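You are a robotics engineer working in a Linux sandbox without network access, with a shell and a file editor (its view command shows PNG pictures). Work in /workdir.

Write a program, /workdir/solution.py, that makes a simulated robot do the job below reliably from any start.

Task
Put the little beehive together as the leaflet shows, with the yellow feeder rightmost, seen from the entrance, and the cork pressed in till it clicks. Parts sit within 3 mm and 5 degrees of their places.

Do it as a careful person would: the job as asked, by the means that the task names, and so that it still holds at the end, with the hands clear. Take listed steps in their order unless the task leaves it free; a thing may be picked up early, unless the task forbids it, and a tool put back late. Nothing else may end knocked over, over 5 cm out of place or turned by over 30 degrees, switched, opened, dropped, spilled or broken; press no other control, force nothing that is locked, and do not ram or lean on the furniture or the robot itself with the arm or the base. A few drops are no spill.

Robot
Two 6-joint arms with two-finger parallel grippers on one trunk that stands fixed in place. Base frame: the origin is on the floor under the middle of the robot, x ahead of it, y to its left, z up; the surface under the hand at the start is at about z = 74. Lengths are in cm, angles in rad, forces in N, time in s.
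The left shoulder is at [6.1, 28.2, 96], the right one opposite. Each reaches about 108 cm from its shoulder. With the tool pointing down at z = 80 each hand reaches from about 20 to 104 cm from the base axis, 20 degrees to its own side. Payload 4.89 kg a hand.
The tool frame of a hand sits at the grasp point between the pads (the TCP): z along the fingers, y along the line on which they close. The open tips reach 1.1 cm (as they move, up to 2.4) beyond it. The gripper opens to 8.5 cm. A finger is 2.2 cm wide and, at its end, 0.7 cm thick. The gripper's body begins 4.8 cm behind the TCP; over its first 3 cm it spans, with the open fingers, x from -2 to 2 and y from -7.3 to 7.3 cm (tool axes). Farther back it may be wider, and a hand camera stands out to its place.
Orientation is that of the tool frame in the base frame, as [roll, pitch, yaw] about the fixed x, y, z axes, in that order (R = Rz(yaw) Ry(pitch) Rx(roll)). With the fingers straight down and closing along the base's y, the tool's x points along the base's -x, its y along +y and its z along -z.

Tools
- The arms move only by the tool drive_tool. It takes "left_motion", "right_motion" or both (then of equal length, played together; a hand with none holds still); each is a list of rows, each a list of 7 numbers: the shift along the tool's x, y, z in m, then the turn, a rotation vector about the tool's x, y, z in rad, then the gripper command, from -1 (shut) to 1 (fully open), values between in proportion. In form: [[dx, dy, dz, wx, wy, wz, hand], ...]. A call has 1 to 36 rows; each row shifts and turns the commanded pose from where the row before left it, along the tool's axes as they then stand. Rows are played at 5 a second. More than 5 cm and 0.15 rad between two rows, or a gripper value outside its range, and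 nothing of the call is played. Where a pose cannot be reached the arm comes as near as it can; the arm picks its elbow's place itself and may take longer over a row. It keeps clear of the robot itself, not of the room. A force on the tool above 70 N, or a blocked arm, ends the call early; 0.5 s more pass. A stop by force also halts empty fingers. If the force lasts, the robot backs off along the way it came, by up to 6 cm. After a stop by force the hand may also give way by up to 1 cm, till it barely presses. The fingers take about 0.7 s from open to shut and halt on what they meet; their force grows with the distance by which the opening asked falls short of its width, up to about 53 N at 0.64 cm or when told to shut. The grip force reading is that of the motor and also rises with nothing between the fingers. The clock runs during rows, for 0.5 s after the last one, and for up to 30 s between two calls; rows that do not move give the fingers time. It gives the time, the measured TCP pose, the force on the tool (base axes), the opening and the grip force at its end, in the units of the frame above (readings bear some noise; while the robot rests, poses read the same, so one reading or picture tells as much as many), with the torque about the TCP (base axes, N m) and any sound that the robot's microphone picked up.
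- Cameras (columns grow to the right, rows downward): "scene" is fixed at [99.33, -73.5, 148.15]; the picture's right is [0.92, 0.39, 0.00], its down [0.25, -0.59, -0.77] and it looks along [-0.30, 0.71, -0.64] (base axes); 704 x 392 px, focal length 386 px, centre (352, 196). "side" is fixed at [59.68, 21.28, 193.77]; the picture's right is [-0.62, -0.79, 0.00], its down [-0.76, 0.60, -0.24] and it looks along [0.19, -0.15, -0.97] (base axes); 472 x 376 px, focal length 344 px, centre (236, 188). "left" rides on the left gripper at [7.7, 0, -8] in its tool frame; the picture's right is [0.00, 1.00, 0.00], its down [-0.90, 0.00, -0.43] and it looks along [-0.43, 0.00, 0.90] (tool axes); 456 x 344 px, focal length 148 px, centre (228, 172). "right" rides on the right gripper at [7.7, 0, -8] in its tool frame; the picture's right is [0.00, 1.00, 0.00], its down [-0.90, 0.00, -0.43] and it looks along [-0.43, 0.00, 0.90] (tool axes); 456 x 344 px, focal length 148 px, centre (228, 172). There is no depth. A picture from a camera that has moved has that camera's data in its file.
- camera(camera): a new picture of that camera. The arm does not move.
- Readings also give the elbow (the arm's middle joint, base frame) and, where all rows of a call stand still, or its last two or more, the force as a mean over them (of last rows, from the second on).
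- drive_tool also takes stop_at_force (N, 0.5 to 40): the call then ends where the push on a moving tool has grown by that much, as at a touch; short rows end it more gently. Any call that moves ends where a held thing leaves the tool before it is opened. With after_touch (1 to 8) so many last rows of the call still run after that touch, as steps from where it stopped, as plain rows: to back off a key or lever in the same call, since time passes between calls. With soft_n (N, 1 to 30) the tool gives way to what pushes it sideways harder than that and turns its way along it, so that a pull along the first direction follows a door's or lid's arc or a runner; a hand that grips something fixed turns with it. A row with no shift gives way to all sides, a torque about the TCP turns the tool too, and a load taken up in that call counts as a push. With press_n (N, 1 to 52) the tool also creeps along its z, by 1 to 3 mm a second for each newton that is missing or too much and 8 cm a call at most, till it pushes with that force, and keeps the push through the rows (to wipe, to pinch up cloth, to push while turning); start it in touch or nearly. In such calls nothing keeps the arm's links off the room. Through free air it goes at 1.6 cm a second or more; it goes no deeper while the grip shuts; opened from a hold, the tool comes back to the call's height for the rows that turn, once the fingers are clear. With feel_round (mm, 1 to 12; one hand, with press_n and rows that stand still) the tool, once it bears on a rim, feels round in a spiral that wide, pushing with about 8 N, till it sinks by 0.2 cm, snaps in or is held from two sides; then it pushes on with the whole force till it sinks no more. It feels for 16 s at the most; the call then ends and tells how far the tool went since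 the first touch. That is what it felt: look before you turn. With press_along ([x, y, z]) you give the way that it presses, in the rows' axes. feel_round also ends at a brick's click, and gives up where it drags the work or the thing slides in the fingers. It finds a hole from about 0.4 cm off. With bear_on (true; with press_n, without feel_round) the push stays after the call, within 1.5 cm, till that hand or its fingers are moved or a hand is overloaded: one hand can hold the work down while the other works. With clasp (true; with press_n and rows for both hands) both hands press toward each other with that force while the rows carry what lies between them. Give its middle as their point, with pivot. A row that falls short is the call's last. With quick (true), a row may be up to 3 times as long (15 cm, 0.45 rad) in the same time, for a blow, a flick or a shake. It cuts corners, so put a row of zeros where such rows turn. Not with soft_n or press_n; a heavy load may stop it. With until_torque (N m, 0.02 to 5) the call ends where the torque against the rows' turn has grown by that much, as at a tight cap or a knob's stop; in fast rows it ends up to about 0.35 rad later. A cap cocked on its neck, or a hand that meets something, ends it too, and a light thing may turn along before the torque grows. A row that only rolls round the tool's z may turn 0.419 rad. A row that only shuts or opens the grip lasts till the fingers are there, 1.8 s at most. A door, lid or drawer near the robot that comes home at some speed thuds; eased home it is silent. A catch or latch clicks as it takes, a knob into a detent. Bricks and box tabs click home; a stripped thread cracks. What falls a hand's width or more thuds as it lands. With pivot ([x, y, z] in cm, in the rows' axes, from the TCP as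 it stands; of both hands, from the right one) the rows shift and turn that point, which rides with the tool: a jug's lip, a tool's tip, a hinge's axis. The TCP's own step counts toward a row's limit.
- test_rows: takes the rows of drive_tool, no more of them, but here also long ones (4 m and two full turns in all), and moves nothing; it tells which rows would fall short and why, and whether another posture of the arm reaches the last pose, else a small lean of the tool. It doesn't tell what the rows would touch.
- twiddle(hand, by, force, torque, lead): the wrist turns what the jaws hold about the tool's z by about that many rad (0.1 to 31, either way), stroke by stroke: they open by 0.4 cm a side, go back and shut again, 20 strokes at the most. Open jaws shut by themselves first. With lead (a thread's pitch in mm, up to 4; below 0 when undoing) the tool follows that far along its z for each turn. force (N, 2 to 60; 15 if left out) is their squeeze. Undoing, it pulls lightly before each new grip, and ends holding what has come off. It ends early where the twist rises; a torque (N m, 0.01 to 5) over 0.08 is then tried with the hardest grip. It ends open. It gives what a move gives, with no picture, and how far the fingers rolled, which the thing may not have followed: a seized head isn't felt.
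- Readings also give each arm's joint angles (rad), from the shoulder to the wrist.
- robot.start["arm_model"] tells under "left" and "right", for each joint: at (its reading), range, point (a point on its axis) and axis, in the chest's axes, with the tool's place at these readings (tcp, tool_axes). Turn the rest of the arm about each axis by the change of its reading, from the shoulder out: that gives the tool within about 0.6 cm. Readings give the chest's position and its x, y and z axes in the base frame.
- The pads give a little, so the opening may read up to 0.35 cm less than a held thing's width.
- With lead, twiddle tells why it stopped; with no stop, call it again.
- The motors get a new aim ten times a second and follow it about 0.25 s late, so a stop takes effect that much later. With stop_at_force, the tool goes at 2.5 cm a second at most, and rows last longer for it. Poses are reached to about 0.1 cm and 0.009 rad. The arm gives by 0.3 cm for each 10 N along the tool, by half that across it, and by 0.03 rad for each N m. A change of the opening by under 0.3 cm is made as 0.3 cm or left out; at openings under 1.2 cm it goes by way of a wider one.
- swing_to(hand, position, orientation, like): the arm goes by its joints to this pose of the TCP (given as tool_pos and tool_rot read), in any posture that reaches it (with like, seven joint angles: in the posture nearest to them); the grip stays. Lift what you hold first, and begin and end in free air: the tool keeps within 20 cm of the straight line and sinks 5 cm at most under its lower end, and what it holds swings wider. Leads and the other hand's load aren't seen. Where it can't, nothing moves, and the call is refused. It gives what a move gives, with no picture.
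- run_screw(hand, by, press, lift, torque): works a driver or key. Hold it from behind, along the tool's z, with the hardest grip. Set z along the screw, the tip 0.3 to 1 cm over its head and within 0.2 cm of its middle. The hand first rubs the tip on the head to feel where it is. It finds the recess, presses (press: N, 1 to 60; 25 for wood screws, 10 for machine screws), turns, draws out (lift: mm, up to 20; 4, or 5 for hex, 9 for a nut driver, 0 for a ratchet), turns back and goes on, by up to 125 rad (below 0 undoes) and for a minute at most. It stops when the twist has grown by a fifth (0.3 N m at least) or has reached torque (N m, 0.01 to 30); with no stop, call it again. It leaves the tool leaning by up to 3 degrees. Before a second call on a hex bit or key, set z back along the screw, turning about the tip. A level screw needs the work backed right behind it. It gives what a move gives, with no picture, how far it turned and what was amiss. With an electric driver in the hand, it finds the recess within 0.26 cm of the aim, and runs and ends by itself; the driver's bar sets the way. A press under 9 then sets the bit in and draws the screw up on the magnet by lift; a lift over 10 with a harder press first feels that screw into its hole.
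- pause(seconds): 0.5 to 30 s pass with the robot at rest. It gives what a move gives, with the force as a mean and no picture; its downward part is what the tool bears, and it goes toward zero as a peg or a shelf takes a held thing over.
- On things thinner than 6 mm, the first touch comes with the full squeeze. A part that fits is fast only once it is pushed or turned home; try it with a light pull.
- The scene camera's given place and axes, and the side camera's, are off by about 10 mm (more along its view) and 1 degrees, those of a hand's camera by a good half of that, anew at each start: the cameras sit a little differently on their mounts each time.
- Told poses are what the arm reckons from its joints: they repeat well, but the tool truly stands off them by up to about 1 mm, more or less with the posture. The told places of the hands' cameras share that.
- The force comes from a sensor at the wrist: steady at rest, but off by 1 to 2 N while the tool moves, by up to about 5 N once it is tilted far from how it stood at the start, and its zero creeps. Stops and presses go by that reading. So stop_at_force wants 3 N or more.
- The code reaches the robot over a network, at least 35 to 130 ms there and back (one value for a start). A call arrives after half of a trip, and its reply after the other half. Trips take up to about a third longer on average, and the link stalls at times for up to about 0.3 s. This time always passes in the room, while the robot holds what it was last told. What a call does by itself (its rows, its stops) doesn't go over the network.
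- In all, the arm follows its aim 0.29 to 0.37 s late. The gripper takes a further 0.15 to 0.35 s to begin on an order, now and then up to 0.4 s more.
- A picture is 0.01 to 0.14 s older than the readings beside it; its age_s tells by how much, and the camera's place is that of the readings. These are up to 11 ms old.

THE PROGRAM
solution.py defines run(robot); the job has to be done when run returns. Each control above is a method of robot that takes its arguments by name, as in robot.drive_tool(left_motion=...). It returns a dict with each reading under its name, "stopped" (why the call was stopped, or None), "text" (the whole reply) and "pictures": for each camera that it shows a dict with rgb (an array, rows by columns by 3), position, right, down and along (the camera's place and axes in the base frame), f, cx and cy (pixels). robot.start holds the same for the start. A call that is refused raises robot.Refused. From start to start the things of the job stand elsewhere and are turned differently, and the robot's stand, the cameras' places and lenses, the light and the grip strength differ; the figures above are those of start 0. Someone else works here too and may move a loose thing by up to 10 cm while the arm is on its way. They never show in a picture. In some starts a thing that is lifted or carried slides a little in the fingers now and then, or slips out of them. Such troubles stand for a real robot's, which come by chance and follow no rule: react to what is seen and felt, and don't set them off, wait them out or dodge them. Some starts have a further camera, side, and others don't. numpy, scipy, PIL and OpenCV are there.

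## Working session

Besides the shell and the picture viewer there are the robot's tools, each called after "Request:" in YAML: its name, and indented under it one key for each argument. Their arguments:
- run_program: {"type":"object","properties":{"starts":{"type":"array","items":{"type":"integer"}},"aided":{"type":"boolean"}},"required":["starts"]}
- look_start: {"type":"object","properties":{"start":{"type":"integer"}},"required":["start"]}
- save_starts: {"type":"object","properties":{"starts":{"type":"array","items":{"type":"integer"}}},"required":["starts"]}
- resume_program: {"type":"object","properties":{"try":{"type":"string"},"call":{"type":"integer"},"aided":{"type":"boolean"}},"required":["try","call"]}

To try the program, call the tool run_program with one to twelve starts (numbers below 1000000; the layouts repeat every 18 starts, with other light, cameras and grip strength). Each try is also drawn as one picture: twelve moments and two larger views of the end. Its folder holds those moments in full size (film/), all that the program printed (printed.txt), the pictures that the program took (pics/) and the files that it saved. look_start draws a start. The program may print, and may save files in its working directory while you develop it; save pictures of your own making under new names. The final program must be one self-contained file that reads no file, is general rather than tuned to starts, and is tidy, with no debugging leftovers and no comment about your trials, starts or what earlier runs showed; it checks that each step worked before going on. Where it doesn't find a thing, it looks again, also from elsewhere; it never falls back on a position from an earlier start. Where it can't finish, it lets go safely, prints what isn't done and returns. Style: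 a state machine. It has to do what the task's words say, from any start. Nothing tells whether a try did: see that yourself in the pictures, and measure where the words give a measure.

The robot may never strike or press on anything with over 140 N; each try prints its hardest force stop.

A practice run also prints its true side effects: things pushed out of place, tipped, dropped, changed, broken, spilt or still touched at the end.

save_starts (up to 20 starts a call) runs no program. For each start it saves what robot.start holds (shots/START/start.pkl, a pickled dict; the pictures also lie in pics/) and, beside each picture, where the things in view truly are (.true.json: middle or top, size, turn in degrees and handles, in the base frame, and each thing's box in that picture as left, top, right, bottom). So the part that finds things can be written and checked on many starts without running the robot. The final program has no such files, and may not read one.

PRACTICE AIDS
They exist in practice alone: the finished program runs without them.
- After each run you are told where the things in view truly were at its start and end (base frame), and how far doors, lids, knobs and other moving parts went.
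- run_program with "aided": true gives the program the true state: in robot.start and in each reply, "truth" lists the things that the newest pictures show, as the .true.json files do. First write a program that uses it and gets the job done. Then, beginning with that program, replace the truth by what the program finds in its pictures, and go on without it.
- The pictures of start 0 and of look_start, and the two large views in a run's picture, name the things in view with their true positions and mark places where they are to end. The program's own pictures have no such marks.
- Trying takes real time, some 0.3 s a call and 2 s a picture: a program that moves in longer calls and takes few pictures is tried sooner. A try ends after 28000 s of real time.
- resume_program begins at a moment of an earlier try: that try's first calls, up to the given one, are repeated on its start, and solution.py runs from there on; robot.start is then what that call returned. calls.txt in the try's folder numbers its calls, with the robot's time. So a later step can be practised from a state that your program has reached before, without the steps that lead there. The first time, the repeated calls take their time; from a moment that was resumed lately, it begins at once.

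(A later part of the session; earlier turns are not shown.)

```bash
cd /workdir && cat src/a_head.py src/d_view.py
```

```text
"""Assembles the little beehive with a two-armed robot.

The parts are found with the hand cameras by fitting solid models to the pictures.  A state machine
then takes them one by one, in the leaflet's order, through find, grasp, carry, seat and check.
Lengths are in cm and angles in rad; a pose is a 4 x 4 matrix in the robot's base frame.
"""
import contextlib
import dataclasses
import enum
import functools
import itertools

import cv2
import numpy as np
from scipy.spatial import ConvexHull
from scipy.spatial.transform import Rotation

HANDS = ("left", "right")
UP = np.array([0.0, 0.0, 1.0])


# ---------------------------------------------------------------------------------------- poses

def shift(x=0.0, y=0.0, z=0.0):
    pose = np.eye(4)
    pose[:3, 3] = x, y, z
    return pose


def turn(x=0.0, y=0.0, z=0.0):
    """The pose of a rotation vector."""
    pose = np.eye(4)
    pose[:3, :3] = cv2.Rodrigues(np.array([x, y, z], float))[0]
    return pose


def upright(x, y, z, yaw):
    return shift(x, y, z) @ turn(z=yaw)


def tool_down(x, y, z, yaw=0.0, lean=0.0):
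    """The tool pointing down, its camera behind it as seen along yaw, its fingers leaning ahead by lean."""
    return upright(x, y, z, yaw) @ turn(y=np.pi - lean)


def pose_of(position, axes):
    pose = shift(*position)
    pose[:3, :3] = Rotation.from_matrix(np.transpose(axes)).as_matrix()
    return pose


def inverse(pose):
    out = np.eye(4)
    out[:3, :3] = pose[:3, :3].T
    out[:3, 3] = -pose[:3, :3].T @ pose[:3, 3]
    return out


def carried(pose, points):
    return points @ pose[:3, :3].T + pose[:3, 3]


def rotation_vector(pose):
    return Rotation.from_matrix(pose[:3, :3]).as_rotvec()


def yaw_of(pose):
    return np.arctan2(pose[1, 0] - pose[0, 1], pose[0, 0] + pose[1, 1])


def tilt_of(pose):
    return np.arccos(np.clip(pose[2, 2], -1, 1))


def apart(a, b):
    """Distance and angle between two poses."""
    return np.linalg.norm(a[:3, 3] - b[:3, 3]), np.linalg.norm(rotation_vector(inverse(a) @ b))


def blend(a, b, share):
    """The pose that lies this share of the straight way from a to b."""
    pose = a @ turn(*share * rotation_vector(inverse(a) @ b))
    pose[:3, 3] = a[:3, 3] + share * (b[:3, 3] - a[:3, 3])
    return pose


def wrapped(angle, period=2 * np.pi):
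    return (angle + period / 2) % period - period / 2


def unit(vectors):
    return vectors / np.maximum(np.linalg.norm(vectors, axis=-1, keepdims=True), 1e-9)


# ------------------------------------------------------------------------------------- pictures

class View:
    """A picture with its camera's pose and the pixels that the gripper doesn't cover."""

    def __init__(self, picture, pose, clear=None, gain=1.0):
        self.image = cv2.GaussianBlur(np.asarray(picture["rgb"], np.float32), (0, 0), 0.6)
        self.pose = pose
        self.focal = picture["f"]
        self.centre = np.array([picture["cx"], picture["cy"]]) - 0.5
        self.clear = np.ones(self.image.shape[:2], np.uint8) if clear is None else clear
        self.paints = COLOURS * gain    # as they look to this camera, in this light
        self.carrying = []              # the (model, pose) of what the hand held

    @property
    def eye(self):
        return self.pose[:3, 3]

    def project(self, points):
        local = (points - self.eye) @ self.pose[:3, :3]
        return np.where(local[..., 2:] > 0.5, self.focal * local[..., :2] / np.maximum(local[..., 2:], 0.5)
                        + self.centre, -1e4)

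    def rays(self, pixels):
        flat = (pixels - self.centre) / self.focal
        return unit(np.c_[flat, np.ones(len(flat))]) @ self.pose[:3, :3].T

    def sees(self, pixels):
        rows, columns = self.clear.shape
        u, v = np.moveaxis(np.rint(pixels).astype(int), -1, 0)
        inside = (u >= 2) & (u < columns - 2) & (v >= 2) & (v < rows - 2)
        return inside & (self.clear[np.clip(v, 0, rows - 1), np.clip(u, 0, columns - 1)] > 0)

    def colours(self, pixels):
        """The colours at a two-dimensional array of pixels."""
        return cv2.remap(self.image, pixels.astype(np.float32), None, cv2.INTER_CUBIC, borderMode=cv2.BORDER_REPLICATE)


def camera_pose(picture):
    return pose_of(picture["position"], [picture["right"], picture["down"], picture["along"]])


def clear_of_gripper(picture, mount, opening):
    """The mask of the pixels that the hand's own gripper leaves free."""
    view = View(picture, mount)
    covered = np.zeros_like(view.clear)
    for solid in finger_solids(opening) + PALM:
        pixels = view.project(solid)
        pixels = pixels[pixels[:, 0] > -1e4].astype(np.int32)
        cv2.fillConvexPoly(covered, cv2.convexHull(pixels), 1)
    return 1 - cv2.dilate(covered, cv2.getStructuringElement(cv2.MORPH_ELLIPSE, (7, 7)))


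def shading(normals):
    """How bright faces look, compared with one that looks up."""
    return 0.55 + 0.45 * np.maximum(normals[..., 2:], 0)


def weighted_chroma(change):
    """A change of log colour, with its hue part stressed: shadows alter that part least."""
    return 2.0 * change - change.mean(axis=-1, keepdims=True)


@dataclasses.dataclass
class Marks:
    """Points on a model's visible edges, and where the picture has fitting edges across them."""
    view: View
    points: np.ndarray      # in the fitted frame
    pixels: np.ndarray
    normals: np.ndarray
    weights: np.ndarray
    contrast: np.ndarray    # the expected change of colour along the normal; zero where unknown
    offsets: np.ndarray = None
    strengths: np.ndarray = None

    def search(self, reach):
        """Finds up to four edges within so many pixels of each mark."""
        steps = np.arange(-reach - 1.5, reach + 1.6, 0.5)
        line = self.pixels[:, None] + steps[:, None] * self.normals[:, None]
        along = (self.normals @ [[0, 1], [-1, 0]])[:, None]
        colours = sum(self.view.colours(line + side * along) for side in (-1, 0, 1)) / 3
        level = colours[:, np.abs(steps) <= 4].mean(axis=1, keepdims=True)
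        level = 0.6 * level + 0.4 * level.mean(axis=2, keepdims=True) + 8
        change = weighted_chroma((colours[:, 3:] - colours[:, :-3]) / level)
        known = self.contrast.any(axis=1)[:, None]
        score = np.where(known, np.einsum("nsc,nc->ns", change, self.contrast), np.linalg.norm(change, axis=2))
        before, here, after = score[:, :-2], score[:, 1:-1], score[:, 2:]
        peak = (here > before) & (here >= after) & (here > 0.03) & self.view.sees(line[:, 2:-3])
        offsets = steps[2:-3] + 0.25 + 0.25 * (after - before) / np.maximum(2 * here - before - after, 1e-6)
        strengths = np.where(peak, here ** 2 / (here ** 2 + 0.11 ** 2), 0)
        best = np.argsort(-strengths, axis=1)[:, :4]
        self.offsets = np.take_along_axis(np.where(peak, offsets, 0), best, axis=1)
        self.strengths = np.take_along_axis(strengths, best, axis=1)
        return self

    def moves(self, pose):
        """How far each mark lies along its normal when the model is at this pose."""
        return ((self.view.project(carried(pose, self.points)) - self.pixels) * self.normals).sum(axis=1)

    def slopes(self, pose):
        """The change of moves with small shifts and turns in the model's own axes."""
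        base = self.moves(pose)
        return np.stack([(self.moves(pose @ nudge(1e-3 * axis)) - base) / 1e-3 for axis in np.eye(6)], axis=1)


def nudge(six):
    return shift(*six[:3]) @ turn(*six[3:])


def edge_marks(view, group, pose, others):
    """Marks the edges that a group of (model, place) pairs ought to show at this pose among the others."""
    things = [(model, pose @ place) for model, place in group] + others + view.carrying
    own = np.vstack([carried(place, model.points) for model, place in group])
    directions = np.vstack([model.directions @ (pose @ place)[:3, :3].T for model, place in group])
    points = carried(pose, own)
    pixels = view.project(points)
    kept = np.flatnonzero(view.sees(pixels))
    sight = points[kept] - view.eye
    kept = kept[cast(things, view.eye, unit(sight))[0] > np.linalg.norm(sight, axis=1) - 0.03]
    pixels = pixels[kept]
    run = (view.project(points[kept] + 0.01 * directions[kept]) - pixels) * 30
    normals = unit(run) @ [[0, 1], [-1, 0]]
    beside = pixels + np.array([-1.7, -0.45, 0.45, 1.7])[:, None, None] * normals
    _, paint, facing, _ = cast(things, view.eye, view.rays(beside.reshape(-1, 2)))
    paint, facing = paint.reshape(4, -1), facing.reshape(4, -1, 3)
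    shade = np.log(np.minimum(view.paints[paint] * shading(facing), 255))
    contrast = weighted_chroma(shade[2] - shade[1])
    size = np.linalg.norm(contrast, axis=1)
    unknown = (paint[1:3] == PAINT["unknown"]).any(axis=0)
    alone = (np.abs(shade[0] - shade[1]).max(axis=1) < 0.15) & (np.abs(shade[3] - shade[2]).max(axis=1) < 0.15)
    weights = (np.minimum(np.linalg.norm(run, axis=1), 4) * np.where(alone, 1, 0.35)
               * np.where(unknown, 0.6, np.clip(2 * size - 0.4, 0, 1)))
    good = weights > 0.1
    return Marks(view, own[kept][good], pixels[good], normals[good], weights[good],
                 (unit(contrast) * ~unknown[:, None])[good])


@dataclasses.dataclass
class Fit:
    pose: np.ndarray
    match: float = 0.0      # the share of the expected edges that the pictures show
    extent: float = 0.0     # about how many pixels long those edges are


def agreement(offsets, strengths, moves, width):
    return strengths * np.exp(-0.5 * ((offsets - moves[..., None]) / width) ** 2)


def balanced(weights, slopes):
    """Shares in which the short edges that fix one way across the table count as much as the long ones."""
    grip = weights[:, None] * np.abs(slopes[:, :2])
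    shares = (grip / (grip.sum(axis=0) + 0.1 * grip.sum())).sum(axis=1) + 1e-9
    return shares / shares.sum()


def best_jump(marks, pose, leeway, reach):
    """The nudge within the leeway that lays most marks on edges, by a narrowing random search."""
    slopes = np.vstack([m.slopes(pose) for m in marks])
    offsets, strengths, weights = (np.concatenate([getattr(m, name) for m in marks])
                                   for name in ("offsets", "strengths", "weights"))
    chance = np.random.default_rng(0)
    some = chance.choice(len(weights), 200, p=balanced(weights, slopes))
    steps = np.arange(-reach - 2, reach + 2.1, 0.25)
    span = np.minimum(leeway, reach / (np.sqrt((slopes[some] ** 2).mean(axis=0)) + 1e-6))
    best = np.zeros((1, 6))
    for count, share in ((2500, 1), (1200, 0.3), (800, 0.1)):
        table = agreement(offsets[some], strengths[some], steps[:, None], 0.8 + share * reach / 8).max(axis=2)
        tries = np.vstack([best, best[chance.integers(len(best), size=count)]
                           + share * span * chance.uniform(-1, 1, (count, 6))])
        rows = np.clip(np.rint((tries @ slopes[some].T - steps[0]) * 4).astype(int), 0, len(steps) - 1)
        score = table[rows, np.arange(len(some))].mean(axis=1) - 0.01 * ((tries / (leeway + 1e-9)) ** 2).sum(axis=1)
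        best = tries[np.argsort(-score)[:12]]
    return best[0]


def settle(marks, pose, prior, leeway):
    """Robust least squares of the marks on their edges, held toward the prior pose."""
    offsets, strengths, weights = (np.concatenate([getattr(m, name) for m in marks])
                                   for name in ("offsets", "strengths", "weights"))
    slopes = np.vstack([m.slopes(pose) for m in marks])
    stiffness = np.diag(1 / (leeway + 1e-5) ** 2)
    for width in (1.3, 1.0, 0.8, 0.6, 0.6, 0.6):
        moves = np.concatenate([m.moves(pose) for m in marks])
        agree = agreement(offsets, strengths, moves, width)
        misses = offsets[np.arange(len(moves)), agree.argmax(axis=1)] - moves
        trust = weights * agree.max(axis=1) / 2
        away = inverse(prior) @ pose
        normal = slopes.T @ (trust[:, None] * slopes) + stiffness
        pull = slopes.T @ (trust * misses) - stiffness @ np.r_[away[:3, 3], rotation_vector(away)]
        pose = pose @ nudge(np.linalg.solve(normal, pull))
    return Fit(pose, balanced(weights, slopes) @ agreement(offsets, strengths, moves, 0.9).max(axis=1), weights.sum())


def align(mark, guess, leeway, reaches):
    """Lays the marks that mark(pose) gives on the pictures' edges, searching ever fewer pixels round them."""
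    leeway = np.array(leeway, float)
    result = Fit(guess)
    for reach in reaches:
        marks = [m.search(reach) for m in mark(result.pose) if len(m.points)]
        if sum(len(m.points) for m in marks) < 8:
            return Fit(guess)
        jump = best_jump(marks, result.pose, leeway, reach) if reach > 3 else np.zeros(6)
        result = settle(marks, result.pose @ nudge(jump), guess, leeway)
    return result


def fit(views, group, guess, others, leeway, reaches=(8, 3)):
    """Fits the group's pose to the views.  leeway: three shifts and three turns, as if the group stood upright."""
    mix = (inverse(guess) @ turn(z=yaw_of(guess)))[:3, :3] ** 2
    leeway = np.sqrt(np.reshape(leeway, (2, 3)) ** 2 @ mix.T).ravel()
    return align(lambda pose: [edge_marks(view, group, pose, others) for view in views], guess, leeway, reaches)


def track(views, group, guess, others, tight, *wider):
    """A fit within the tight leeway, unless one of the wider (leeway, margin) matches better by its margin."""
    options = [(fit(views, group, guess, others, tight, (3, 2)), 0)]
    options += [(fit(views, group, guess, others, leeway, (12, 5, 2)), margin) for leeway, margin in wider]
    return max(options, key=lambda each: each[0].match - each[1])[0]


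def mount_error(pictures):
    """How a hand's camera sits off its told place, from the outline of the open gripper in its pictures."""
    view = View(dict(pictures[0], rgb=np.mean([picture["rgb"] for picture in pictures], axis=0)), np.eye(4))
    lines = carried(inverse(CAMERA_MOUNT), np.vstack([FINGER_OUTLINE, FINGER_OUTLINE[:, ::-1] * [1, -1, 1]]))
    runs = np.repeat(lines[:, 1] - lines[:, 0], 8, axis=0)
    points = np.repeat(lines[:, 0], 8, axis=0) + runs * np.tile(np.arange(0.5, 8) / 8, len(lines))[:, None]

    def mark(pose):
        pixels = view.project(carried(pose, points))
        normals = unit(view.project(carried(pose, points + 0.01 * runs)) - pixels) @ [[0, 1], [-1, 0]]
        seen = view.sees(pixels + [0, 3])
        return [Marks(view, points[seen], pixels[seen], normals[seen], np.full(seen.sum(), 4.0),
                      unit(np.ones_like(points[seen])))]

    guesses = [align(mark, shift(*offset), (1, 1, 1, 0.012, 0.012, 0.012), (16, 6, 3))
               for offset in itertools.product((-0.8, 0, 0.8), (-0.8, 0, 0.8), (-1.5, -0.75, 0, 0.75, 1.5))]
    best = max(guesses, key=lambda guess: guess.match)
    found = align(mark, shift(*best.pose[:3, 3]), (1, 1, 1, 0.02, 0.02, 0.02), (8, 4, 2, 2))
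    return inverse(found.pose), found.match
```

```bash
cd /workdir && cat src/e_parts.py dev/debug.py dev/drop.py build.sh tr.sh
```

```text
# ---------------------------------------------------------------------------------------- parts
# A part's frame has its origin in the middle of its underside and x along the hive's long side.
# The entrance looks toward -y, so that +x is to the right for one who stands before it.

TABLE_HEIGHT = 74.0
TABLE = (Model(green=[box(30, 150, -100, 100, -3, 0)]), shift(z=TABLE_HEIGHT))
SPIGOT = 0.55           # how deep a tier sits in the collar of the one below
SLOTS = np.array([-1.5, -0.5, 0.5, 1.5])
SLOT_PITCH, RACK_PITCH = 3.5, 4.3
LUG_DEPTH = 0.8         # from a box's rim down to the tops of its frames


def wall(*outline):
    return ring(7.6, 5.8, outline)


def collar(height):
    return wall((0.58, height - SPIGOT), (1.2, height - SPIGOT), (1.2, height), (0.81, height))


def lining(height):
    return wall((0, 0), (0.58, 0), (0.58, height - SPIGOT), (0, height - SPIGOT))


def cladding(height):
    return wall((0.58, 0.5), (1.2, 0.5), (1.2, height - SPIGOT), (0.58, height - SPIGOT)) + collar(height)


def notched_rails(pitch, end, bottom, ledge):
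    """Two rails along x, each with five teeth between which four frames hang."""
    solids = mirrored(box(-end, end, 5.1, 5.8, bottom, ledge), y=True)
    for middle in pitch * np.arange(-2, 3):
        corners = np.array([(sign * (pitch / 2 - notch) + middle, z) for sign in (-1, 1)
                            for notch, z in ((0.92, ledge), (1.48, ledge + 1.02))])
        corners[np.abs(corners[:, 0]) > 2 * pitch, 0] = np.sign(middle) * end
        solids += mirrored(prism(corners, 1, 5.1, 5.8), y=True)
    return solids


def floor_model():
    solids = [box(-7.6, 7.6, -5.8, 5.8, 0, 1.2), box(-3.6, 3.6, -7, -5.8, 0, 1.2), box(-5, 5, -10, -7, 0, 1.2)]
    for front, *rest in (wall((0, 0), (1.2, 0), (1.2, 3.8 - SPIGOT), (0, 3.8 - SPIGOT)), collar(3.8)):
        solids += rest + mirrored(np.maximum(front, [3.6, -np.inf, -np.inf]), x=True)
    for y in (-7.45, -5.7):
        solids += mirrored(box(2.05, 3.6, y, y + 0.35, 1.2, 1.8), x=True)
    return Model(cedar=solids)


def box_model(height, paint):
    return Model(pine=lining(height) + notched_rails(SLOT_PITCH, 7.6, height - 3, height - 2),
                 **{paint: cladding(height)})


def frame_model(height, paint, comb):
    bars = [box(-0.9, 0.9, -5.7, 5.7, height - 1.2, height), box(-0.9, 0.9, -4.7, 4.7, 0, 0.4)]
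    bars += mirrored(box(-0.9, 0.9, 4.3, 4.7, 0.4, height - 1.2), y=True)
    return Model(**{paint: bars, comb: [box(-0.77, 0.77, -4.3, 4.3, 0.4, height - 1.2)]})


def feeder_model():
    trough, rim = (ring(0.65, 4.4, [(0, low), (0.25, low), (0.25, high), (0, high)])
                   for low, high in ((0, 9.7), (9.7, 9.8)))
    return Model(ochre=trough + [box(-0.65, 0.65, -4.4, 4.4, 0, 0.4)],
                 yellow=rim + mirrored(box(-0.9, 0.9, 4.65, 5.7, 8.6, 9.8), y=True))


def cover_model():
    circle = np.array([(np.cos(angle), np.sin(angle)) for angle in np.arange(17) * np.pi / 8])
    rim = circle / np.abs(circle).max(axis=1, keepdims=True) * [7.6, 5.8]
    plate = [prism(np.vstack([1.1 * circle[k:k + 2], rim[k:k + 2]]), 2, 0.3, 1.0) for k in range(16)]
    return Model(cedar=plate, pine=lining(3.0), mint=cladding(3.0))


def roof_model():
    slope = prism([(0, 3.71), (0.86, 3.71), (9.6, 1.29), (9.55, 0.97), (0, 3.39)], 1, -7.6, 7.6)
    return Model(slate=mirrored(slope, x=True), cedar=[box(-0.88, 0.88, -7.55, 7.55, 3.7, 5.4)],
                 white=[prism([(-8.8, 0.5), (8.8, 0.5), (8.8, 1.15), (0, 3.39), (-8.8, 1.15)], 1, -7, 7)],
                 pine=[box(-8.18, 8.18, -6.38, 6.38, 0, 0.5)])


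def rack_model(ledge, **frames):
    solids = [box(-8.77, 8.77, -6.38, 6.38, 0, 0.8)] + notched_rails(RACK_PITCH, 8.77, 0.8, ledge)
    solids += mirrored(box(-8.77, 8.77, 5.8, 6.38, 0.8, ledge + 0.57), y=True)
    painted = {"cedar": solids}
    for part, (half, low, high) in {"bar": (5.7, ledge, ledge + 1.2), "comb": (4.7, 1.6, ledge)}.items():
        if part in frames:
            painted.setdefault(frames[part], []).extend(box(x - 0.9, x + 0.9, -half, half, low, high)
                                                        for x in RACK_PITCH * SLOTS)
    return Model(**painted)


@dataclasses.dataclass(eq=False)
class Pinch:
    """A place where the fingers can take a part."""
    tips: np.ndarray    # the pose between their tips: they close along its x, and its z points toward the wrist
    width: float
    openings: tuple     # for going down over it, the preferred one first
    drawback: float = 0.0
    leans: tuple = tuple(np.radians(np.arange(-50, 51, 10)))    # about the line on which they close


def turning_pinches(height, pinches):
    """These pinches at a slant, from above and from below: they give a fallen part a quarter turn."""
    return [Pinch(flip @ pinch.tips, pinch.width, pinch.openings, 2.0, (-np.pi / 4, np.pi / 4))
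            for pinch in pinches for flip in (np.eye(4), shift(z=height) @ turn(x=np.pi))]


def wall_pinches(height, depth, long_wall=1.2):
    ends = [Pinch(shift(side * 8.2, y, height - depth), 1.2, (3.0, 2.0), abs(y) / 5)
            for side in (-1, 1) for y in (-3.3, 0, 3.3)]
    return ends + [Pinch(upright(x, side * (7 - long_wall / 2), height - depth, np.pi / 2), long_wall,
                         (long_wall + 1.8, long_wall + 0.8), abs(x) / 5 + 0.7 * (long_wall - 1.2))
                   for side in (-1, 1) for x in (-3.5, 0, 3.5)]


def box_pinches(height):
    return wall_pinches(height, 2.9, long_wall=1.9) + turning_pinches(height, wall_pinches(height, 1.7))


def frame_pinches(height):
    """By the top bar; and for a frame that lies flat, by a lug or, if it is low enough, from top to bottom."""
    bar = [Pinch(shift(0, y, height - depth), 1.8, (3.4, 2.8, 2.2), abs(y) / 5 + 1.5 - depth)
           for depth in (1.5, 1.0) for y in (-3.6, 3.6, -1.8, 1.8, 0)]
    flat = []
    for face, end in itertools.product((-1, 1), repeat=2):
        on_table = shift(-0.8 * face) @ turn(y=face * np.pi / 2)
        flat += [Pinch(shift(0, end * (4.92 + 1.1 * np.cos(lean)), height - 0.6) @ on_table @ shift(z=1.1 * np.sin(lean))
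                       @ turn(x=-end * lean), 1.2, (3.0, 2.2), 4 + 2 * lean, (0,)) for lean in (0.3, 0.45, 0.6)]
        if height < FULL_OPENING - 1.5:
            flat.append(Pinch(shift(0, end * 2.5, height / 2) @ on_table, height, (height + 1.6, height + 0.8), 0, (-0.8, 0.8)))
    return bar + turning_pinches(height, bar[:2]) + flat


def block_pinches():
    ends = [Pinch(shift(0, y, 0.15), 7.0, (8.4,)) for y in (-0.35, 0.35)]
    return [Pinch(upright(x, 0, 0.75 - abs(x) / 7, np.pi / 2), 1.2, (3.0, 2.0), abs(x) / 2)
            for x in (-2.6, 0, 2.6)] + turning_pinches(1.95, ends)


def cork_pinches():
    headings = [turn(z=angle) for angle in np.arange(8) * np.pi / 8]
    aside = [Pinch(heading @ shift(0, y, 0.15), 3.0, (5.0, 4.0)) for heading in headings for y in (-0.5, 0.5)]
    return [Pinch(heading @ shift(z=1.1), 3.0, (5.0, 4.0), leans=Pinch.leans[2:-2])
            for heading in headings] + turning_pinches(2.1, aside)


@dataclasses.dataclass(eq=False)
class Kind:
    name: str
    model: Model
    pinches: list = ()
    symmetry: int = 2       # in how many ways, turned about the vertical, it looks the same
    levels: tuple = (0.0,)  # how far above the table it may stand or hang
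    loaded: Model = None    # how a rack looks with its frames

    @property
    def looks(self):
        return [self.model] + [self.loaded] * bool(self.loaded)


FRAME_LEVELS = (0.0, 0.8, 1.6)
FLOOR = Kind("floor", floor_model(), [pinch for pinch in wall_pinches(3.8, 2.2) if pinch.tips[1, 3] > -6], symmetry=1)
BLOCK = Kind("entrance block", Model(red=[box(-3.5, 3.5, -0.6, 0.6, 0.7, 1.95)]
                                     + mirrored(box(1.2, 3.5, -0.6, 0.6, 0, 0.7), x=True)), block_pinches())
DEEP_BOX = Kind("deep box", box_model(11.6, "blue"), box_pinches(11.6))
DEEP_FRAME = Kind("deep frame", frame_model(9.8, "cedar", "brood"), frame_pinches(9.8), levels=FRAME_LEVELS)
FEEDER = Kind("feeder", feeder_model(), frame_pinches(9.8), levels=FRAME_LEVELS)
EXCLUDER = Kind("queen excluder", Model(pine=lining(3.0) + cladding(3.0), wire=[box(-7.6, 7.6, -5.8, 5.8, 0.2, 0.58)]),
                wall_pinches(3.0, 2.0))
SHALLOW_BOX = Kind("shallow box", box_model(8.4, "white"), box_pinches(8.4))
SHALLOW_FRAME = Kind("shallow frame", frame_model(6.6, "pine", "honey"), frame_pinches(6.6), levels=FRAME_LEVELS)
COVER = Kind("inner cover", cover_model(), wall_pinches(3.0, 1.7))
CORK = Kind("cork", Model(pine=[lathe((1.38, 2.1), (1.5, 1.98), (1.5, 0.95)), lathe((1.06, 0.95), (0.97, 0))]),
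            cork_pinches(), symmetry=16)
ROOF = Kind("roof", roof_model(), [Pinch(shift(0, y, 3.9), 1.8, (3.6,), abs(y) / 4) for y in (-3, 0, 3)])
DEEP_RACK = Kind("deep rack", rack_model(10.2), loaded=rack_model(10.2, bar="cedar", comb="brood"))
SHALLOW_RACK = Kind("shallow rack", rack_model(7.0), loaded=rack_model(7.0, bar="pine", comb="honey"))
RACK_OF = {DEEP_FRAME: DEEP_RACK, FEEDER: DEEP_RACK, SHALLOW_FRAME: SHALLOW_RACK}
TIERS = (FLOOR, DEEP_BOX, EXCLUDER, SHALLOW_BOX, COVER, ROOF)
INVENTORY = {ROOF: 1, DEEP_BOX: 1, SHALLOW_BOX: 1, EXCLUDER: 1, COVER: 1, FLOOR: 1, DEEP_RACK: 1,
             SHALLOW_RACK: 1, DEEP_FRAME: 3, FEEDER: 1, SHALLOW_FRAME: 4, BLOCK: 1, CORK: 1}


@functools.cache
def rests(kind):
    """How a part lies on the plane z = 0: upright, on each of its four sides, and upside down."""
    points, poses = kind.model.points, [np.eye(4)]
    faces = ConvexHull(points - kind.model.middle).equations
    for down in ((1, 0, 0), (-1, 0, 0), (0, 1, 0), (0, -1, 0), UP):
        normal = faces[np.argmin(faces[:, :3] @ down / faces[:, 3]), :3]
        pose = turn(*Rotation.align_vectors(-UP, normal)[0].as_rotvec()) @ shift(*-kind.model.middle)
        poses.append(shift(z=-carried(pose, points)[:, 2].min()) @ pose)
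    return poses


def hive_steps():
    """The leaflet's steps after the floor: each part's kind and its place in the floor's frame."""
    steps, level = [(BLOCK, shift(0, -6.4, 1.2))], 3.8 - SPIGOT
    for tier, frames in ((DEEP_BOX, [DEEP_FRAME] * 3 + [FEEDER]), (EXCLUDER, []),
                         (SHALLOW_BOX, [SHALLOW_FRAME] * 4), (COVER, []), (ROOF, [])):
        top = level + tier.model.high[2]
        steps.append((tier, shift(z=level)))
        steps += [(frame, shift(x, 0, top - LUG_DEPTH - frame.model.high[2]))
                  for frame, x in zip(frames, SLOT_PITCH * SLOTS)]
        if tier is COVER:
            steps.append((CORK, shift(z=level + 0.05)))
        level = top - SPIGOT
    return steps


STEPS = hive_steps()


# ================= DEBUG
import pickle as _pk, time as _tm
np.set_printoptions(precision=2, suppress=True, linewidth=200)
_STATE = [None, None]; _SEARCH = []; _DROPPED = []; _RNG = []; _LOG = []; _TRUTH = [None]; _N = [0]; _T0 = _tm.time(); _F = []
_NAMES = {'hive floor':FLOOR,'entrance block':BLOCK,'deep hive box':DEEP_BOX,'deep frame':DEEP_FRAME,'frame feeder':FEEDER,'queen excluder':EXCLUDER,'shallow hive box':SHALLOW_BOX,'shallow frame':SHALLOW_FRAME,'inner cover':COVER,'cork bung':CORK,'hive roof':ROOF}
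def _say(*a):
    if not _F: _F.append(open('trace.txt', 'w'))
    print(*a, file=_F[0], flush=True)
def _six(T): return np.r_[T[:3, 3], np.degrees(rotation_vector(T))]
def _err(kind, pose):
    c = carried(pose, kind.model.middle)
    T = [t for t in _TRUTH[0] or [] if _NAMES.get(t['name']) is kind]
    if not T: return ''
    t = min(T, key=lambda t: np.linalg.norm(t['centre'] - c))
    return f"err {c - t['centre']} yaw {np.degrees(wrapped(yaw_of(pose) - np.radians(t['yaw']), np.pi)):.1f} tilt {np.degrees(tilt_of(pose)):.1f}/{t['tilt']}"
_DROP = {}; _LOW = []; _Z = [0]
def _drop(robot, kw):
    name, b = _STATE
    if not _DROP or name not in ('grasp', 'carry') or not b.hand.held or b.hand.held in _DROPPED or b.attempts > 1 or _LOW and b.hand.held.place is None and (b.hand.held.pose[2, 3] > _Z[0] + 0.5 + 4 * (name == 'carry') or name == 'carry' and np.abs(np.array(kw[b.hand.name + '_motion'])[:, :3]).sum() > 0.2): return None
    if not _RNG: _RNG.append(np.random.default_rng(int(robot.start['pictures']['scene']['rgb'].sum())))
    key = b.hand.name + '_motion'; rows = kw[key]
    if np.abs(np.array(rows)[:, :3]).sum() < 0.03 or _RNG[0].random() > _DROP.get(b.hand.held.kind, 0) * (0.15 if b.hand.held.kind in RACK_OF and _Z[0] > 75.3 else 1): return None
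    _DROPPED.append(b.hand.held); k = _RNG[0].integers(1, len(rows) + 1)
    r = robot.drive_tool(**{key: rows[:k] + [[0] * 6 + [2 * (b.plan.pinch.width + 1.0) / 8.5 - 1]] * 3})
    print(f'#{_N[0]} DROP', b.hand.held.kind.name, 'in', name, 'at', r[b.hand.name + '_tool_pos'])
    _N[0] += 1
    return robot.drive_tool(**{key: [[0] * 6 + [-1]] * 4})
class _Spy:
    def __init__(s, robot): s.r = robot; s.start = robot.start; s.Refused = robot.Refused
    def __getattr__(s, name):
        def call(**kw):
            r = (name == 'drive_tool' and _drop(s.r, kw)) or getattr(s.r, name)(**kw); _N[0] += 1
            if name == 'camera': _TRUTH[0] = r.get('truth'); return r
            for h in HANDS:
                if h + '_motion' in kw:
                    extra = [l for l in r['text'].split('\n') if not l.startswith(('left_', 'right_', 'chest', 'time_s', 'left joints', 'right joints', 'truth'))]
                    extra = [l.replace('the force on the tool changed by as much as was asked; the commanded pose now lies on the row\'s line, as far along as the tool got', 'TOUCH') for l in extra]
                    _say(f"    #{_N[0]} t{r['time_s']:.0f} {h[0]} rows {len(kw[h + '_motion'])}", {k: v for k, v in kw.items() if 'motion' not in k} or '', r[h + '_tool_pos'], 'w', r[h + '_width'], 'F', r[h + '_wrist_force'], 'T', r[h + '_torque'], *extra)
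            return r
        return call
_fit = fit
def fit(views, group, guess, others, leeway, reaches=(8, 3)):
    f = _fit(views, group, guess, others, leeway, reaches)
    if reaches != (8, 3):
        _say(f"      fit #{_N[0]} n{len(views)} match {f.match:.2f} {reaches[0]} moved {_six(inverse(guess) @ f.pose)}")
        names = {id(k.model): k.name for k in INVENTORY}; names[id(TABLE[0])] = 'table'
        pack = lambda L: [(names[id(m)], p) for m, p in L]
        _LOG.append(dict(n=_N[0], views=[(v.n, v.pose, v.opening, v.hand, v.mount, pack(v.carrying)) for v in views], group=pack(group), guess=guess, others=pack(others), leeway=leeway, reaches=reaches, pose=f.pose, match=f.match, truth=_TRUTH[0]))
    return f
_misfit = misfit; _M = [None]
def misfit(thing, goal):
    r = _misfit(thing, goal); _M[0] = f"aside {r[0]:.2f} proud {r[1]:.2f}"; _say('      misfit', _M[0]); return r
_view_of = Hand.view_of
def _vo(self, picture, opening):
    v = _view_of(self, picture, opening); v.n, v.opening, v.hand, v.mount = _N[0], opening, self.name, self.mount_error; return v
Hand.view_of = _vo
def _wrap(name, after=None):
    f = getattr(Builder, name)
    def g(self, *a, **k):
        if after is None: _say(f"{name.upper()} #{_N[0]} real {_tm.time() - _T0:.0f}")
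        if after is None: _STATE[:] = name, self
        before = list(self.scene.things)
        if name == 'grasp': _Z[0] = self.plan.thing.pose[2, 3]
        if name == 'search': _SEARCH.append(dict(n=_N[0], things=[(t.kind.name, t.pose) for t in before], last=self.scene.lost and self.scene.lost.pose, views=[]))
        try: r = f(self, *a, **k)
        except Exception as e:
            if after is None: _say('  TROUBLE', repr(e)); print(f'#{_N[0]}', name, 'TROUBLE', repr(e)[:150])
            raise
        if after: after(self, r, *a)
        elif name == 'choose' and r is State.APPROACH:
            p = self.plan; _say(f"== {p.thing.kind.name} at {_six(p.thing.pose)} {HANDS[p.side]} lean {np.degrees(tilt_of(p.grasp @ turn(y=np.pi))):.0f} cant {np.degrees(apart(p.grasp, p.taking)[1]):.0f} pinch {p.pinch.tips[:3, 3]} w{p.pinch.width} open {p.opening}/{p.release} cost {p.cost:.1f} -> {'DRAG' if p.dragging else 'hive' if p.place is not None else 'table'} {_six(p.goal)} attempt {self.attempts}")
            if p.dragging or p.thing.tipped: print(f'#{_N[0]}', 'drag' if p.dragging else 'turn', p.thing.kind.name, 'to', p.goal[:3, 3].round(), 'up', p.goal[2, :3].round(1), f'cost {p.cost:.0f}')
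        elif name == 'check':
            _say('  CHECKED', self.plan.thing.kind.name, f"m {_LOG[-2]['match']:.2f} {_LOG[-1]['match']:.2f}", _M[0], 'OK', _err(self.plan.thing.kind, self.plan.thing.pose))
        elif name == 'search':
            new = [t for t in self.scene.things if t not in before]
            for t in new: _say('  FOUND', t.kind.name, _six(t.pose), _err(t.kind, t.pose)); print(f'#{_N[0]} found', t.kind.name, t.middle.round(1), 'up', t.pose[2, :3], _err(t.kind, t.pose))
        elif name == 'survey':
            for t in self.scene.things: _say('  ', t.kind.name, _six(t.pose))
        _pk.dump(_LOG, open('fits.pkl', 'wb')) if name in ('finish', 'recover') else None
        return r
    setattr(Builder, name, g)
for _s in State:
    if _s is not State.DONE: _wrap(_s.name.lower())
_wrap('look_round', lambda s, r, p: (_SEARCH[-1]['views'].extend((v.n, v.pose, v.opening, v.hand, v.mount, []) for v in r), _SEARCH[-1].setdefault('truth', []).append(_TRUTH[0]), _say('      station', p), _pk.dump(_SEARCH, open('search.pkl', 'wb'))))
_wrap('locate', lambda s, r, t, v: _say('      locate', t.kind.name, r, _err(t.kind, t.pose)))
_wrap('look_holding', lambda s, r: _say('      hold', _six(s.hand.hold @ s.plan.grasp), _err(s.hand.held.kind, s.hand.held.pose)))
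_wrap('locate_hive', lambda s, r, *a: _say('      hive', _six(s.scene.floor.pose), [_err(t.kind, t.pose) for t in sorted(s.scene.hive, key=lambda t: t.points[:, 2].max())][-1]))
_wrap('lower', lambda s, r, *a: _say('      lower', *a, f'-> {(s.hand.held.pose - s.goal)[2, 3]:.2f}'))
def run(robot):
    try: Builder(_Spy(robot)).run()
    finally: _pk.dump(_LOG, open('fits.pkl', 'wb'))
    print('calls', _N[0], 'real', round(_tm.time() - _T0))
_DROP.update({BLOCK: 0.25, DEEP_BOX: 0.1, DEEP_FRAME: 0.12, FEEDER: 0.15, EXCLUDER: 0.15, SHALLOW_BOX: 0.15, SHALLOW_FRAME: 0.15, COVER: 0.2, CORK: 0.4, ROOF: 0.2})
#!/bin/sh
# ./build.sh [final|drop]
cd /workdir; cat src/[a-z]_*.py > solution.py
[ "$1" = final ] || cat dev/debug.py >> solution.py
[ "$1" = drop ] && cat dev/drop.py >> solution.py
python3 -c "import solution" && rm -rf __pycache__ && wc -l solution.py
#!/bin/bash
# tr.sh run from to [all]: part of a trace by call number
awk -v a=$2 -v b=$3 '{ if (match($0, /#[0-9]+/)) n=substr($0,RSTART+1,RLENGTH-1)+0; if (n>=a && n<=b) print }' runs/$1/trace.txt | { [ "$4" = fit ] && cat || grep -v 'fit #'; } | { [ -n "$4" ] && cat || grep -v '^    #'; } | sed -e 's/  */ /g' -e "s/{'stop_at_force': \([0-9.]*\)}/sf\1/" -e 's/stopped in row [0-9]* ([a-z]* hand)://' -e 's/Pinch(\(.*\), heading=\(....\)[0-9]*, width.*drawback=[0-9.]*)/\1 h\2/' | cut -c1-170
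```

```bash
cd /workdir && ./tr.sh 026_start79 470 484 all; ls runs | tail -15; grep -l "leant" runs/*/trace.txt; cat dev/ed.py; cat dev/h1.py | head -70
```

```text
 #470 t708 l rows 15 {'press_n': 52.0, 'press_along': [0.170167849078474, -0.003540247451210586, 0.9854087323481512], 'soft_n': 2.0} [83.88, 6.39, 103.4] w 0.0 F [3.1, -2
 #471 t711 l rows 10 {'press_n': 6.0, 'press_along': [0.14746029275992295, -0.012454661232071167, 0.98898955680672], 'soft_n': 2.0} [83.91, 6.37, 103.48] w 0.0 F [1.5, 0.
 #472 t713 l rows 2 [83.91, 6.34, 103.46] w 5.04 F [0.4, -0.5, -0.2] T [0.06, 0.05, 0.01]
 #473 t715 l rows 8 sf8 [83.9, 6.43, 106.2] w 5.04 F [1.2, -0.7, -1.2] T [0.08, 0.14, 0.0]
CHECK #473 real 907
 CHECKED cork m 0.75 0.75 aside 18.58 proud -24.67 OK err [ 0.07 0.03 -4.89] yaw -12.0 tilt 0.0/1
CHOOSE #473 real 907
== roof at [ 74.57 -14.59 74.04 0.07 -0.5 0.07] left lean 20 cant 0 pinch [ 0. -3. 3.9] w1.8 open 3.6/3.6 cost 1.5 -> hive [ 84.17 6.13 101.06 0.01 0.01 90.04] attempt 1
APPROACH #473 real 907
 #474 t718 l rows 9 [74.45, -16.69, 99.5] w 5.04 F [0.5, -1.3, -0.6] T [0.12, 0.03, -0.01]
 #475 t719 l rows 2 [74.45, -16.68, 99.5] w 3.63 F [0.9, -1.3, -0.3] T [0.14, 0.08, -0.03]
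 locate roof True err [0.11 0.06 0.07] yaw 0.2 tilt 0.2/0
GRASP #476 real 909
 #477 t720 l rows 2 [74.62, -16.6, 99.51] w 3.63 F [0.6, -0.9, -0.9] T [0.05, 0.07, -0.03]
 #478 t728 l rows 35 sf4 [74.57, -16.81, 84.18] w 3.63 F [0.7, -1.0, 0.7] T [0.17, 0.07, -0.02] the left forearm leant on something, up to 12 N
 #479 t731 l rows 9 sf4 [74.58, -16.56, 80.51] w 3.63 F [0.1, -1.0, 0.2] T [0.11, -0.02, 0.0] the left forearm leant on something, up to 24 N
 locate roof True err [0.07 0.05 0.04] yaw 0.1 tilt 0.2/0
 locate roof True err [0.08 0.05 0.04] yaw 0.1 tilt 0.2/0
 #481 t733 l rows 2 [74.66, -16.5, 80.42] w 1.79 F [0.0, -0.8, -0.1] T [0.06, 0.3, -0.08] the left forearm leant on something, up to 4 N
 #482 t740 l rows 35 sf14 [74.67, -16.38, 96.02] w 1.79 F [0.7, -0.7, -3.6] T [-0.02, 0.05, -0.02]
 #483 t742 l rows 6 sf14 [74.7, -16.5, 98.13] w 1.79 F [-0.2, -1.9, -3.8] T [0.12, -0.06, 0.02]
 hold [-0.08 0. -0.12 -0. -0.14 0. ] err [ 0.06 0.1 -0.04] yaw -0.4 tilt 0.3/0
CARRY #484 real 936
025_start69
025_start70
025_start71
026_start72
026_start73
026_start74
026_start75
026_start76
026_start77
026_start78
026_start79
026_start80
026_start81
026_start82
026_start83
runs/012_start43/trace.txt
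runs/026_start73/trace.txt
runs/026_start79/trace.txt
def sub(f,a,b):
    f='/workdir/'+f; s=open(f).read(); assert s.count(a)==1,(f,s.count(a),a); open(f,'w').write(s.replace(a,b))
def between(f,a,b,new):
    """replace from the start of a up to (not including) b"""
    f='/workdir/'+f; s=open(f).read(); assert s.count(a)==1,(f,s.count(a),a); i=s.index(a); j=s.index(b,i+1); open(f,'w').write(s[:i]+new+s[j:])
from hs import *
import multiprocessing as mp
def pivot_of(tool,width):
    across=tool[:3,1]; up=unit(UP-across*across[2])
    return pose_of(carried(tool,np.array([0,0,tip_length(width)-0.7])),[across,np.cross(up,across),up])
def hyp(v,kind,pose,pivot,others,drop,leeway,reaches):
    group=[(kind.model,inverse(pivot)@pose)]
    r=align(lambda p:[edge_marks(v,group,p,others)],pivot@shift(z=-drop),leeway,reaches)
    return dict(match=r.match,extent=r.extent,pose=r.pose@group[0][1],move=six(inverse(pivot)@r.pose))
def work(run):
    out=[]
    for s in sequences(run):
        kind=s['kind']
        for i,k in enumerate(s['looks'][:4]):
            if k['err'] is None: continue
            v=view(run,k['f']['views'][0]); v.carrying=[]; others=unpack(k['f']['others']); pose=k['tool']@s['hold']; pv=pivot_of(k['tool'],v.opening)
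            g=np.array((0.1,0.1,0.1,0.01,0.01,0.01) if kind in TIERS else (0.02,0.02,0.03,0.002,0.002,0.003))
            H=dict(firm=hyp(v,kind,pose,pv,others,0,g,(3,2)),
                   slid=hyp(v,kind,pose,pv,others,0.5,(*g[:2],0.5,*g[3:]),(12,5,2)),
                   turn=hyp(v,kind,pose,pv,others,0.4,(*g[:2],0.45,0.14 if kind not in TIERS else 0.06,*g[4:]),(12,5,2)))
            if kind in RACK_OF: H['all']=hyp(v,kind,pose,pv,others,0.3,(0.04,0.06,0.5,0.14,0.13,0.02),(12,5,2))
            t=truth_of(kind,pose,k['f']['truth'])
            for h in H.values():
                p=h['pose']; h['err']=(t['centre']-carried(p,kind.model.middle))@turn(z=yaw_of(p))[:3,:3]; h['tilt']=t['tilt']-np.degrees(tilt_of(p))
            out.append(dict(run=run,n=k['n'],i=i,kind=kind.name,cant=s['cant'],state=k['state'],err=k['err'],tilt=k['tilt'],H=H,lever=(carried(inverse(pv)@pose,kind.model.middle))[1],first=s['looks'][0]['n']))
    return out
if __name__=='__main__':
    with mp.Pool(2) as P: R=sum(P.map(work,RUNS,1),[])
    pickle.dump(R,open('/tmp/h1.pkl','wb')); print(len(R))
```

```bash
cd /workdir && cat src/f_search.py | sed -n '215,384p'
```

```text
            if len(points):
                gap = min(gap, other.distance(points).min())
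    return gap


# ---------------------------------------------------------------------------------------- scene

@dataclasses.dataclass(eq=False)
class Thing:
    kind: Kind
    pose: np.ndarray
    place: np.ndarray = None    # in the floor's frame, once it is part of the hive

    @property
    def solid(self):
        return self.kind.model, self.pose

    @property
    def points(self):
        return carried(self.pose, self.kind.model.points)

    @property
    def middle(self):
        return carried(self.pose, self.kind.model.middle)

    @property
    def tipped(self):
        return tilt_of(self.pose) > 0.35


def overlaps(kind, pose, solids):
    snug = RACK_OF[kind].model if kind in RACK_OF else None
    return any(clearance((kind.model, pose), solid) < (-0.7 if solid[0] is snug else -0.4) for solid in solids)


def crowds(kind, pose, solids):
    """Whether the part's middle would be where something else stands; only frames may be in a rack."""
    middle = carried(pose, kind.model.middle)
    for model, place in solids:
        outside = np.abs(carried(inverse(place), middle) - model.middle) - (model.high - model.middle)
        holder = model is TABLE[0] or kind in RACK_OF and model is RACK_OF[kind].model
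        if not holder and outside[:2].max() < 0.5:
            return True
    return False


def same_place(kind, a, b, near, angle=0.4):
    turned = wrapped(yaw_of(inverse(a) @ b), 2 * np.pi / kind.symmetry)
    return np.linalg.norm(a[:3, 3] - b[:3, 3]) < near and max(abs(turned), tilt_of(inverse(a) @ b)) < angle


class Scene:
    """What is known to stand on the table."""

    def __init__(self):
        self.things = []
        self.surface = None     # the cells of a skyline that are known to be table top
        self.lost = None        # the thing that went missing last

    def without(self, *left_out):
        return [thing for thing in self.things if thing not in left_out]

    def outline_surface(self):
        self.surface = Skyline.covered(np.vstack([thing.points for thing in self.things]))

    def forget(self, thing):
        self.things, self.lost = self.without(thing), thing

    def all(self, *kinds):
        return [thing for thing in self.things if thing.kind in kinds]

    @property
    def floor(self):
        return self.all(FLOOR)[0]

    @property
    def hive(self):
        return [thing for thing in self.things if thing.place is not None]

    def loose(self, kind):
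        return [thing for thing in self.all(kind) if thing.place is None]

    def copy(self):
        scene = Scene()
        scene.things, scene.surface = [dataclasses.replace(thing) for thing in self.things], self.surface
        return scene

    def solids(self, *left_out):
        return [thing.solid for thing in self.without(*left_out)] + [TABLE]

    def rack_slots(self, kind):
        return [rack.pose @ shift(x, 0, 1.6) for rack in self.all(RACK_OF.get(kind)) for x in RACK_PITCH * SLOTS]

    def racked(self, rack):
        """The frames that hang in a rack, each with its place there."""
        return [(thing, place) for thing in self.things if RACK_OF.get(thing.kind) is rack.kind
                for x, yaw in itertools.product(RACK_PITCH * SLOTS, (0, np.pi)) for place in [upright(x, 0, 1.6, yaw)]
                if apart(thing.pose, rack.pose @ place)[0] < 1.8 and apart(thing.pose, rack.pose @ place)[1] < 0.2]

    def sightings(self, views, kind, area, count, others):
        """Scores and poses, best first, at which the views show a part of this kind among the other solids."""
        likely = [each for look in kind.looks for level in kind.levels
                  for each in likely_poses(views, kind, look, shift(z=level), area, 25)]
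        guesses = [(kind.model, pose) for pose in self.rack_slots(kind) if not crowds(kind, pose, others)]
        wanted = len(guesses) + 2 * count + 3 * len(kind.looks) + 2 * len(kind.levels)
        for _, look, pose in sorted(likely, key=lambda each: -each[0]):
            if (len(guesses) < wanted and not any(look is seen and same_place(kind, pose, at, 2) for seen, at in guesses)
                    and not crowds(kind, pose, others)):
                guesses.append((look, pose))
        leeway = (0.8, 0.8, 0.8, 0.08, 0.04, 0.1) if len(kind.levels) > 1 else (0.8, 0.8, 0.02, 0.005, 0.005, 0.1)
        found = []
        for look, guess in guesses:
            near = best_views(views, look, guess)
            result = fit(near, [(look, np.eye(4))], guess, others, leeway)
            if result.match > 0.35 and not overlaps(kind, result.pose, others) and not crowds(kind, result.pose, others):
                in_slot = any(same_place(kind, result.pose, slot, 0.6) for slot in self.rack_slots(kind))
                found.append((result.match + 0.7 * paint_match(near, look, result.pose, others) + 0.1 * in_slot,
                              result.pose))
        return sorted(found, key=lambda each: -each[0])

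    def open_places(self, kind):
        """The places in the hive and in the racks into which a dropped part of this kind may have fallen."""
        if not self.hive:
            return self.rack_slots(kind)
        level = max(thing.place[2, 3] for thing in self.hive if thing.kind in TIERS)
        places = [self.floor.pose @ place for each, place in STEPS[len(self.hive) - 1:]
                  if (each is kind or each in RACK_OF and RACK_OF[each] is RACK_OF.get(kind)) and place[2, 3] < level + 12]
        return places + self.rack_slots(kind)

    def fallen_sightings(self, views, kind, point):
        """Scores and poses round the point at which the views show a part of this kind in any attitude."""
        others, group, found = self.solids(), [(kind.model, np.eye(4))], []
        front, back = np.flatnonzero(self.surface.any(axis=1))[[0, -1]] + Skyline.CORNER[0]
        x, y = np.clip(point[0], front, back), point[1]
        area = (max(x - 20, front - 3), min(x + 20, back + 4 - kind.model.radius), y - 20, y + 20)
        frames = [thing.solid for thing in self.all(*RACK_OF)]
        guesses = places = [pose for pose in self.open_places(kind) if kind not in RACK_OF or not crowds(kind, pose, frames)]
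        for pose in fallen_poses(views, kind, others, Skyline(self.things), area):
            if len(guesses) < 30 and not any(same_place(kind, pose, guess, 0.6, 0.15) for guess in guesses):
                guesses = guesses + [pose]
        for guess in guesses:
            near = best_views(views, kind.model, guess)
            result = fit(near, group, guess, others, (0.6, 0.6, 0.5, 0.15, 0.15, 0.15), (12, 8, 4, 2))
            if result.match > 0.35 and result.extent > LEAST_EXTENT / 2:
                present, absent = (paint_match(near, kind.model, result.pose, others, each) for each in (False, True))
                in_place = any(same_place(kind, result.pose, place, 0.8, 0.1) for place in places)
                found.append((result.match + 0.7 * present - 0.5 * max(absent - 0.5 * present, 0) + 0.1 * in_place
                              - 0.15 * overlaps(kind, result.pose, others), result.pose))
        return found

    def discover(self, views, kind, least_score, stations=None):
        """Adds things of this kind until all are there, as far as the views show them.

        With stations, the places that were looked at closely, fallen parts are sought too, and a likely
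        sighting far from all of them isn't trusted: it is returned as the next place to look at.
        """
        known, count = None, INVENTORY[kind]
        while known != len(self.all(kind)) < count:
            known = len(self.all(kind))
            found = self.sightings(views, kind, WORK_AREA, count - known, self.solids())
            found += self.fallen_sightings(views[-6:], kind, stations[-1]) if stations and kind.pinches else []
            for score, pose in sorted(found, key=lambda each: -each[0]):
                thing, twins = Thing(kind, pose), [twin.solid for twin in self.all(kind)]
                if len(twins) == count or overlaps(kind, pose, twins) or crowds(kind, pose, twins) and not thing.tipped:
                    continue
                if stations and score > HINT_SCORE and np.linalg.norm(stations - thing.middle, axis=1).min() > 10:
                    return thing.middle
                if score > least_score:
                    self.things.append(thing)
        return None
```

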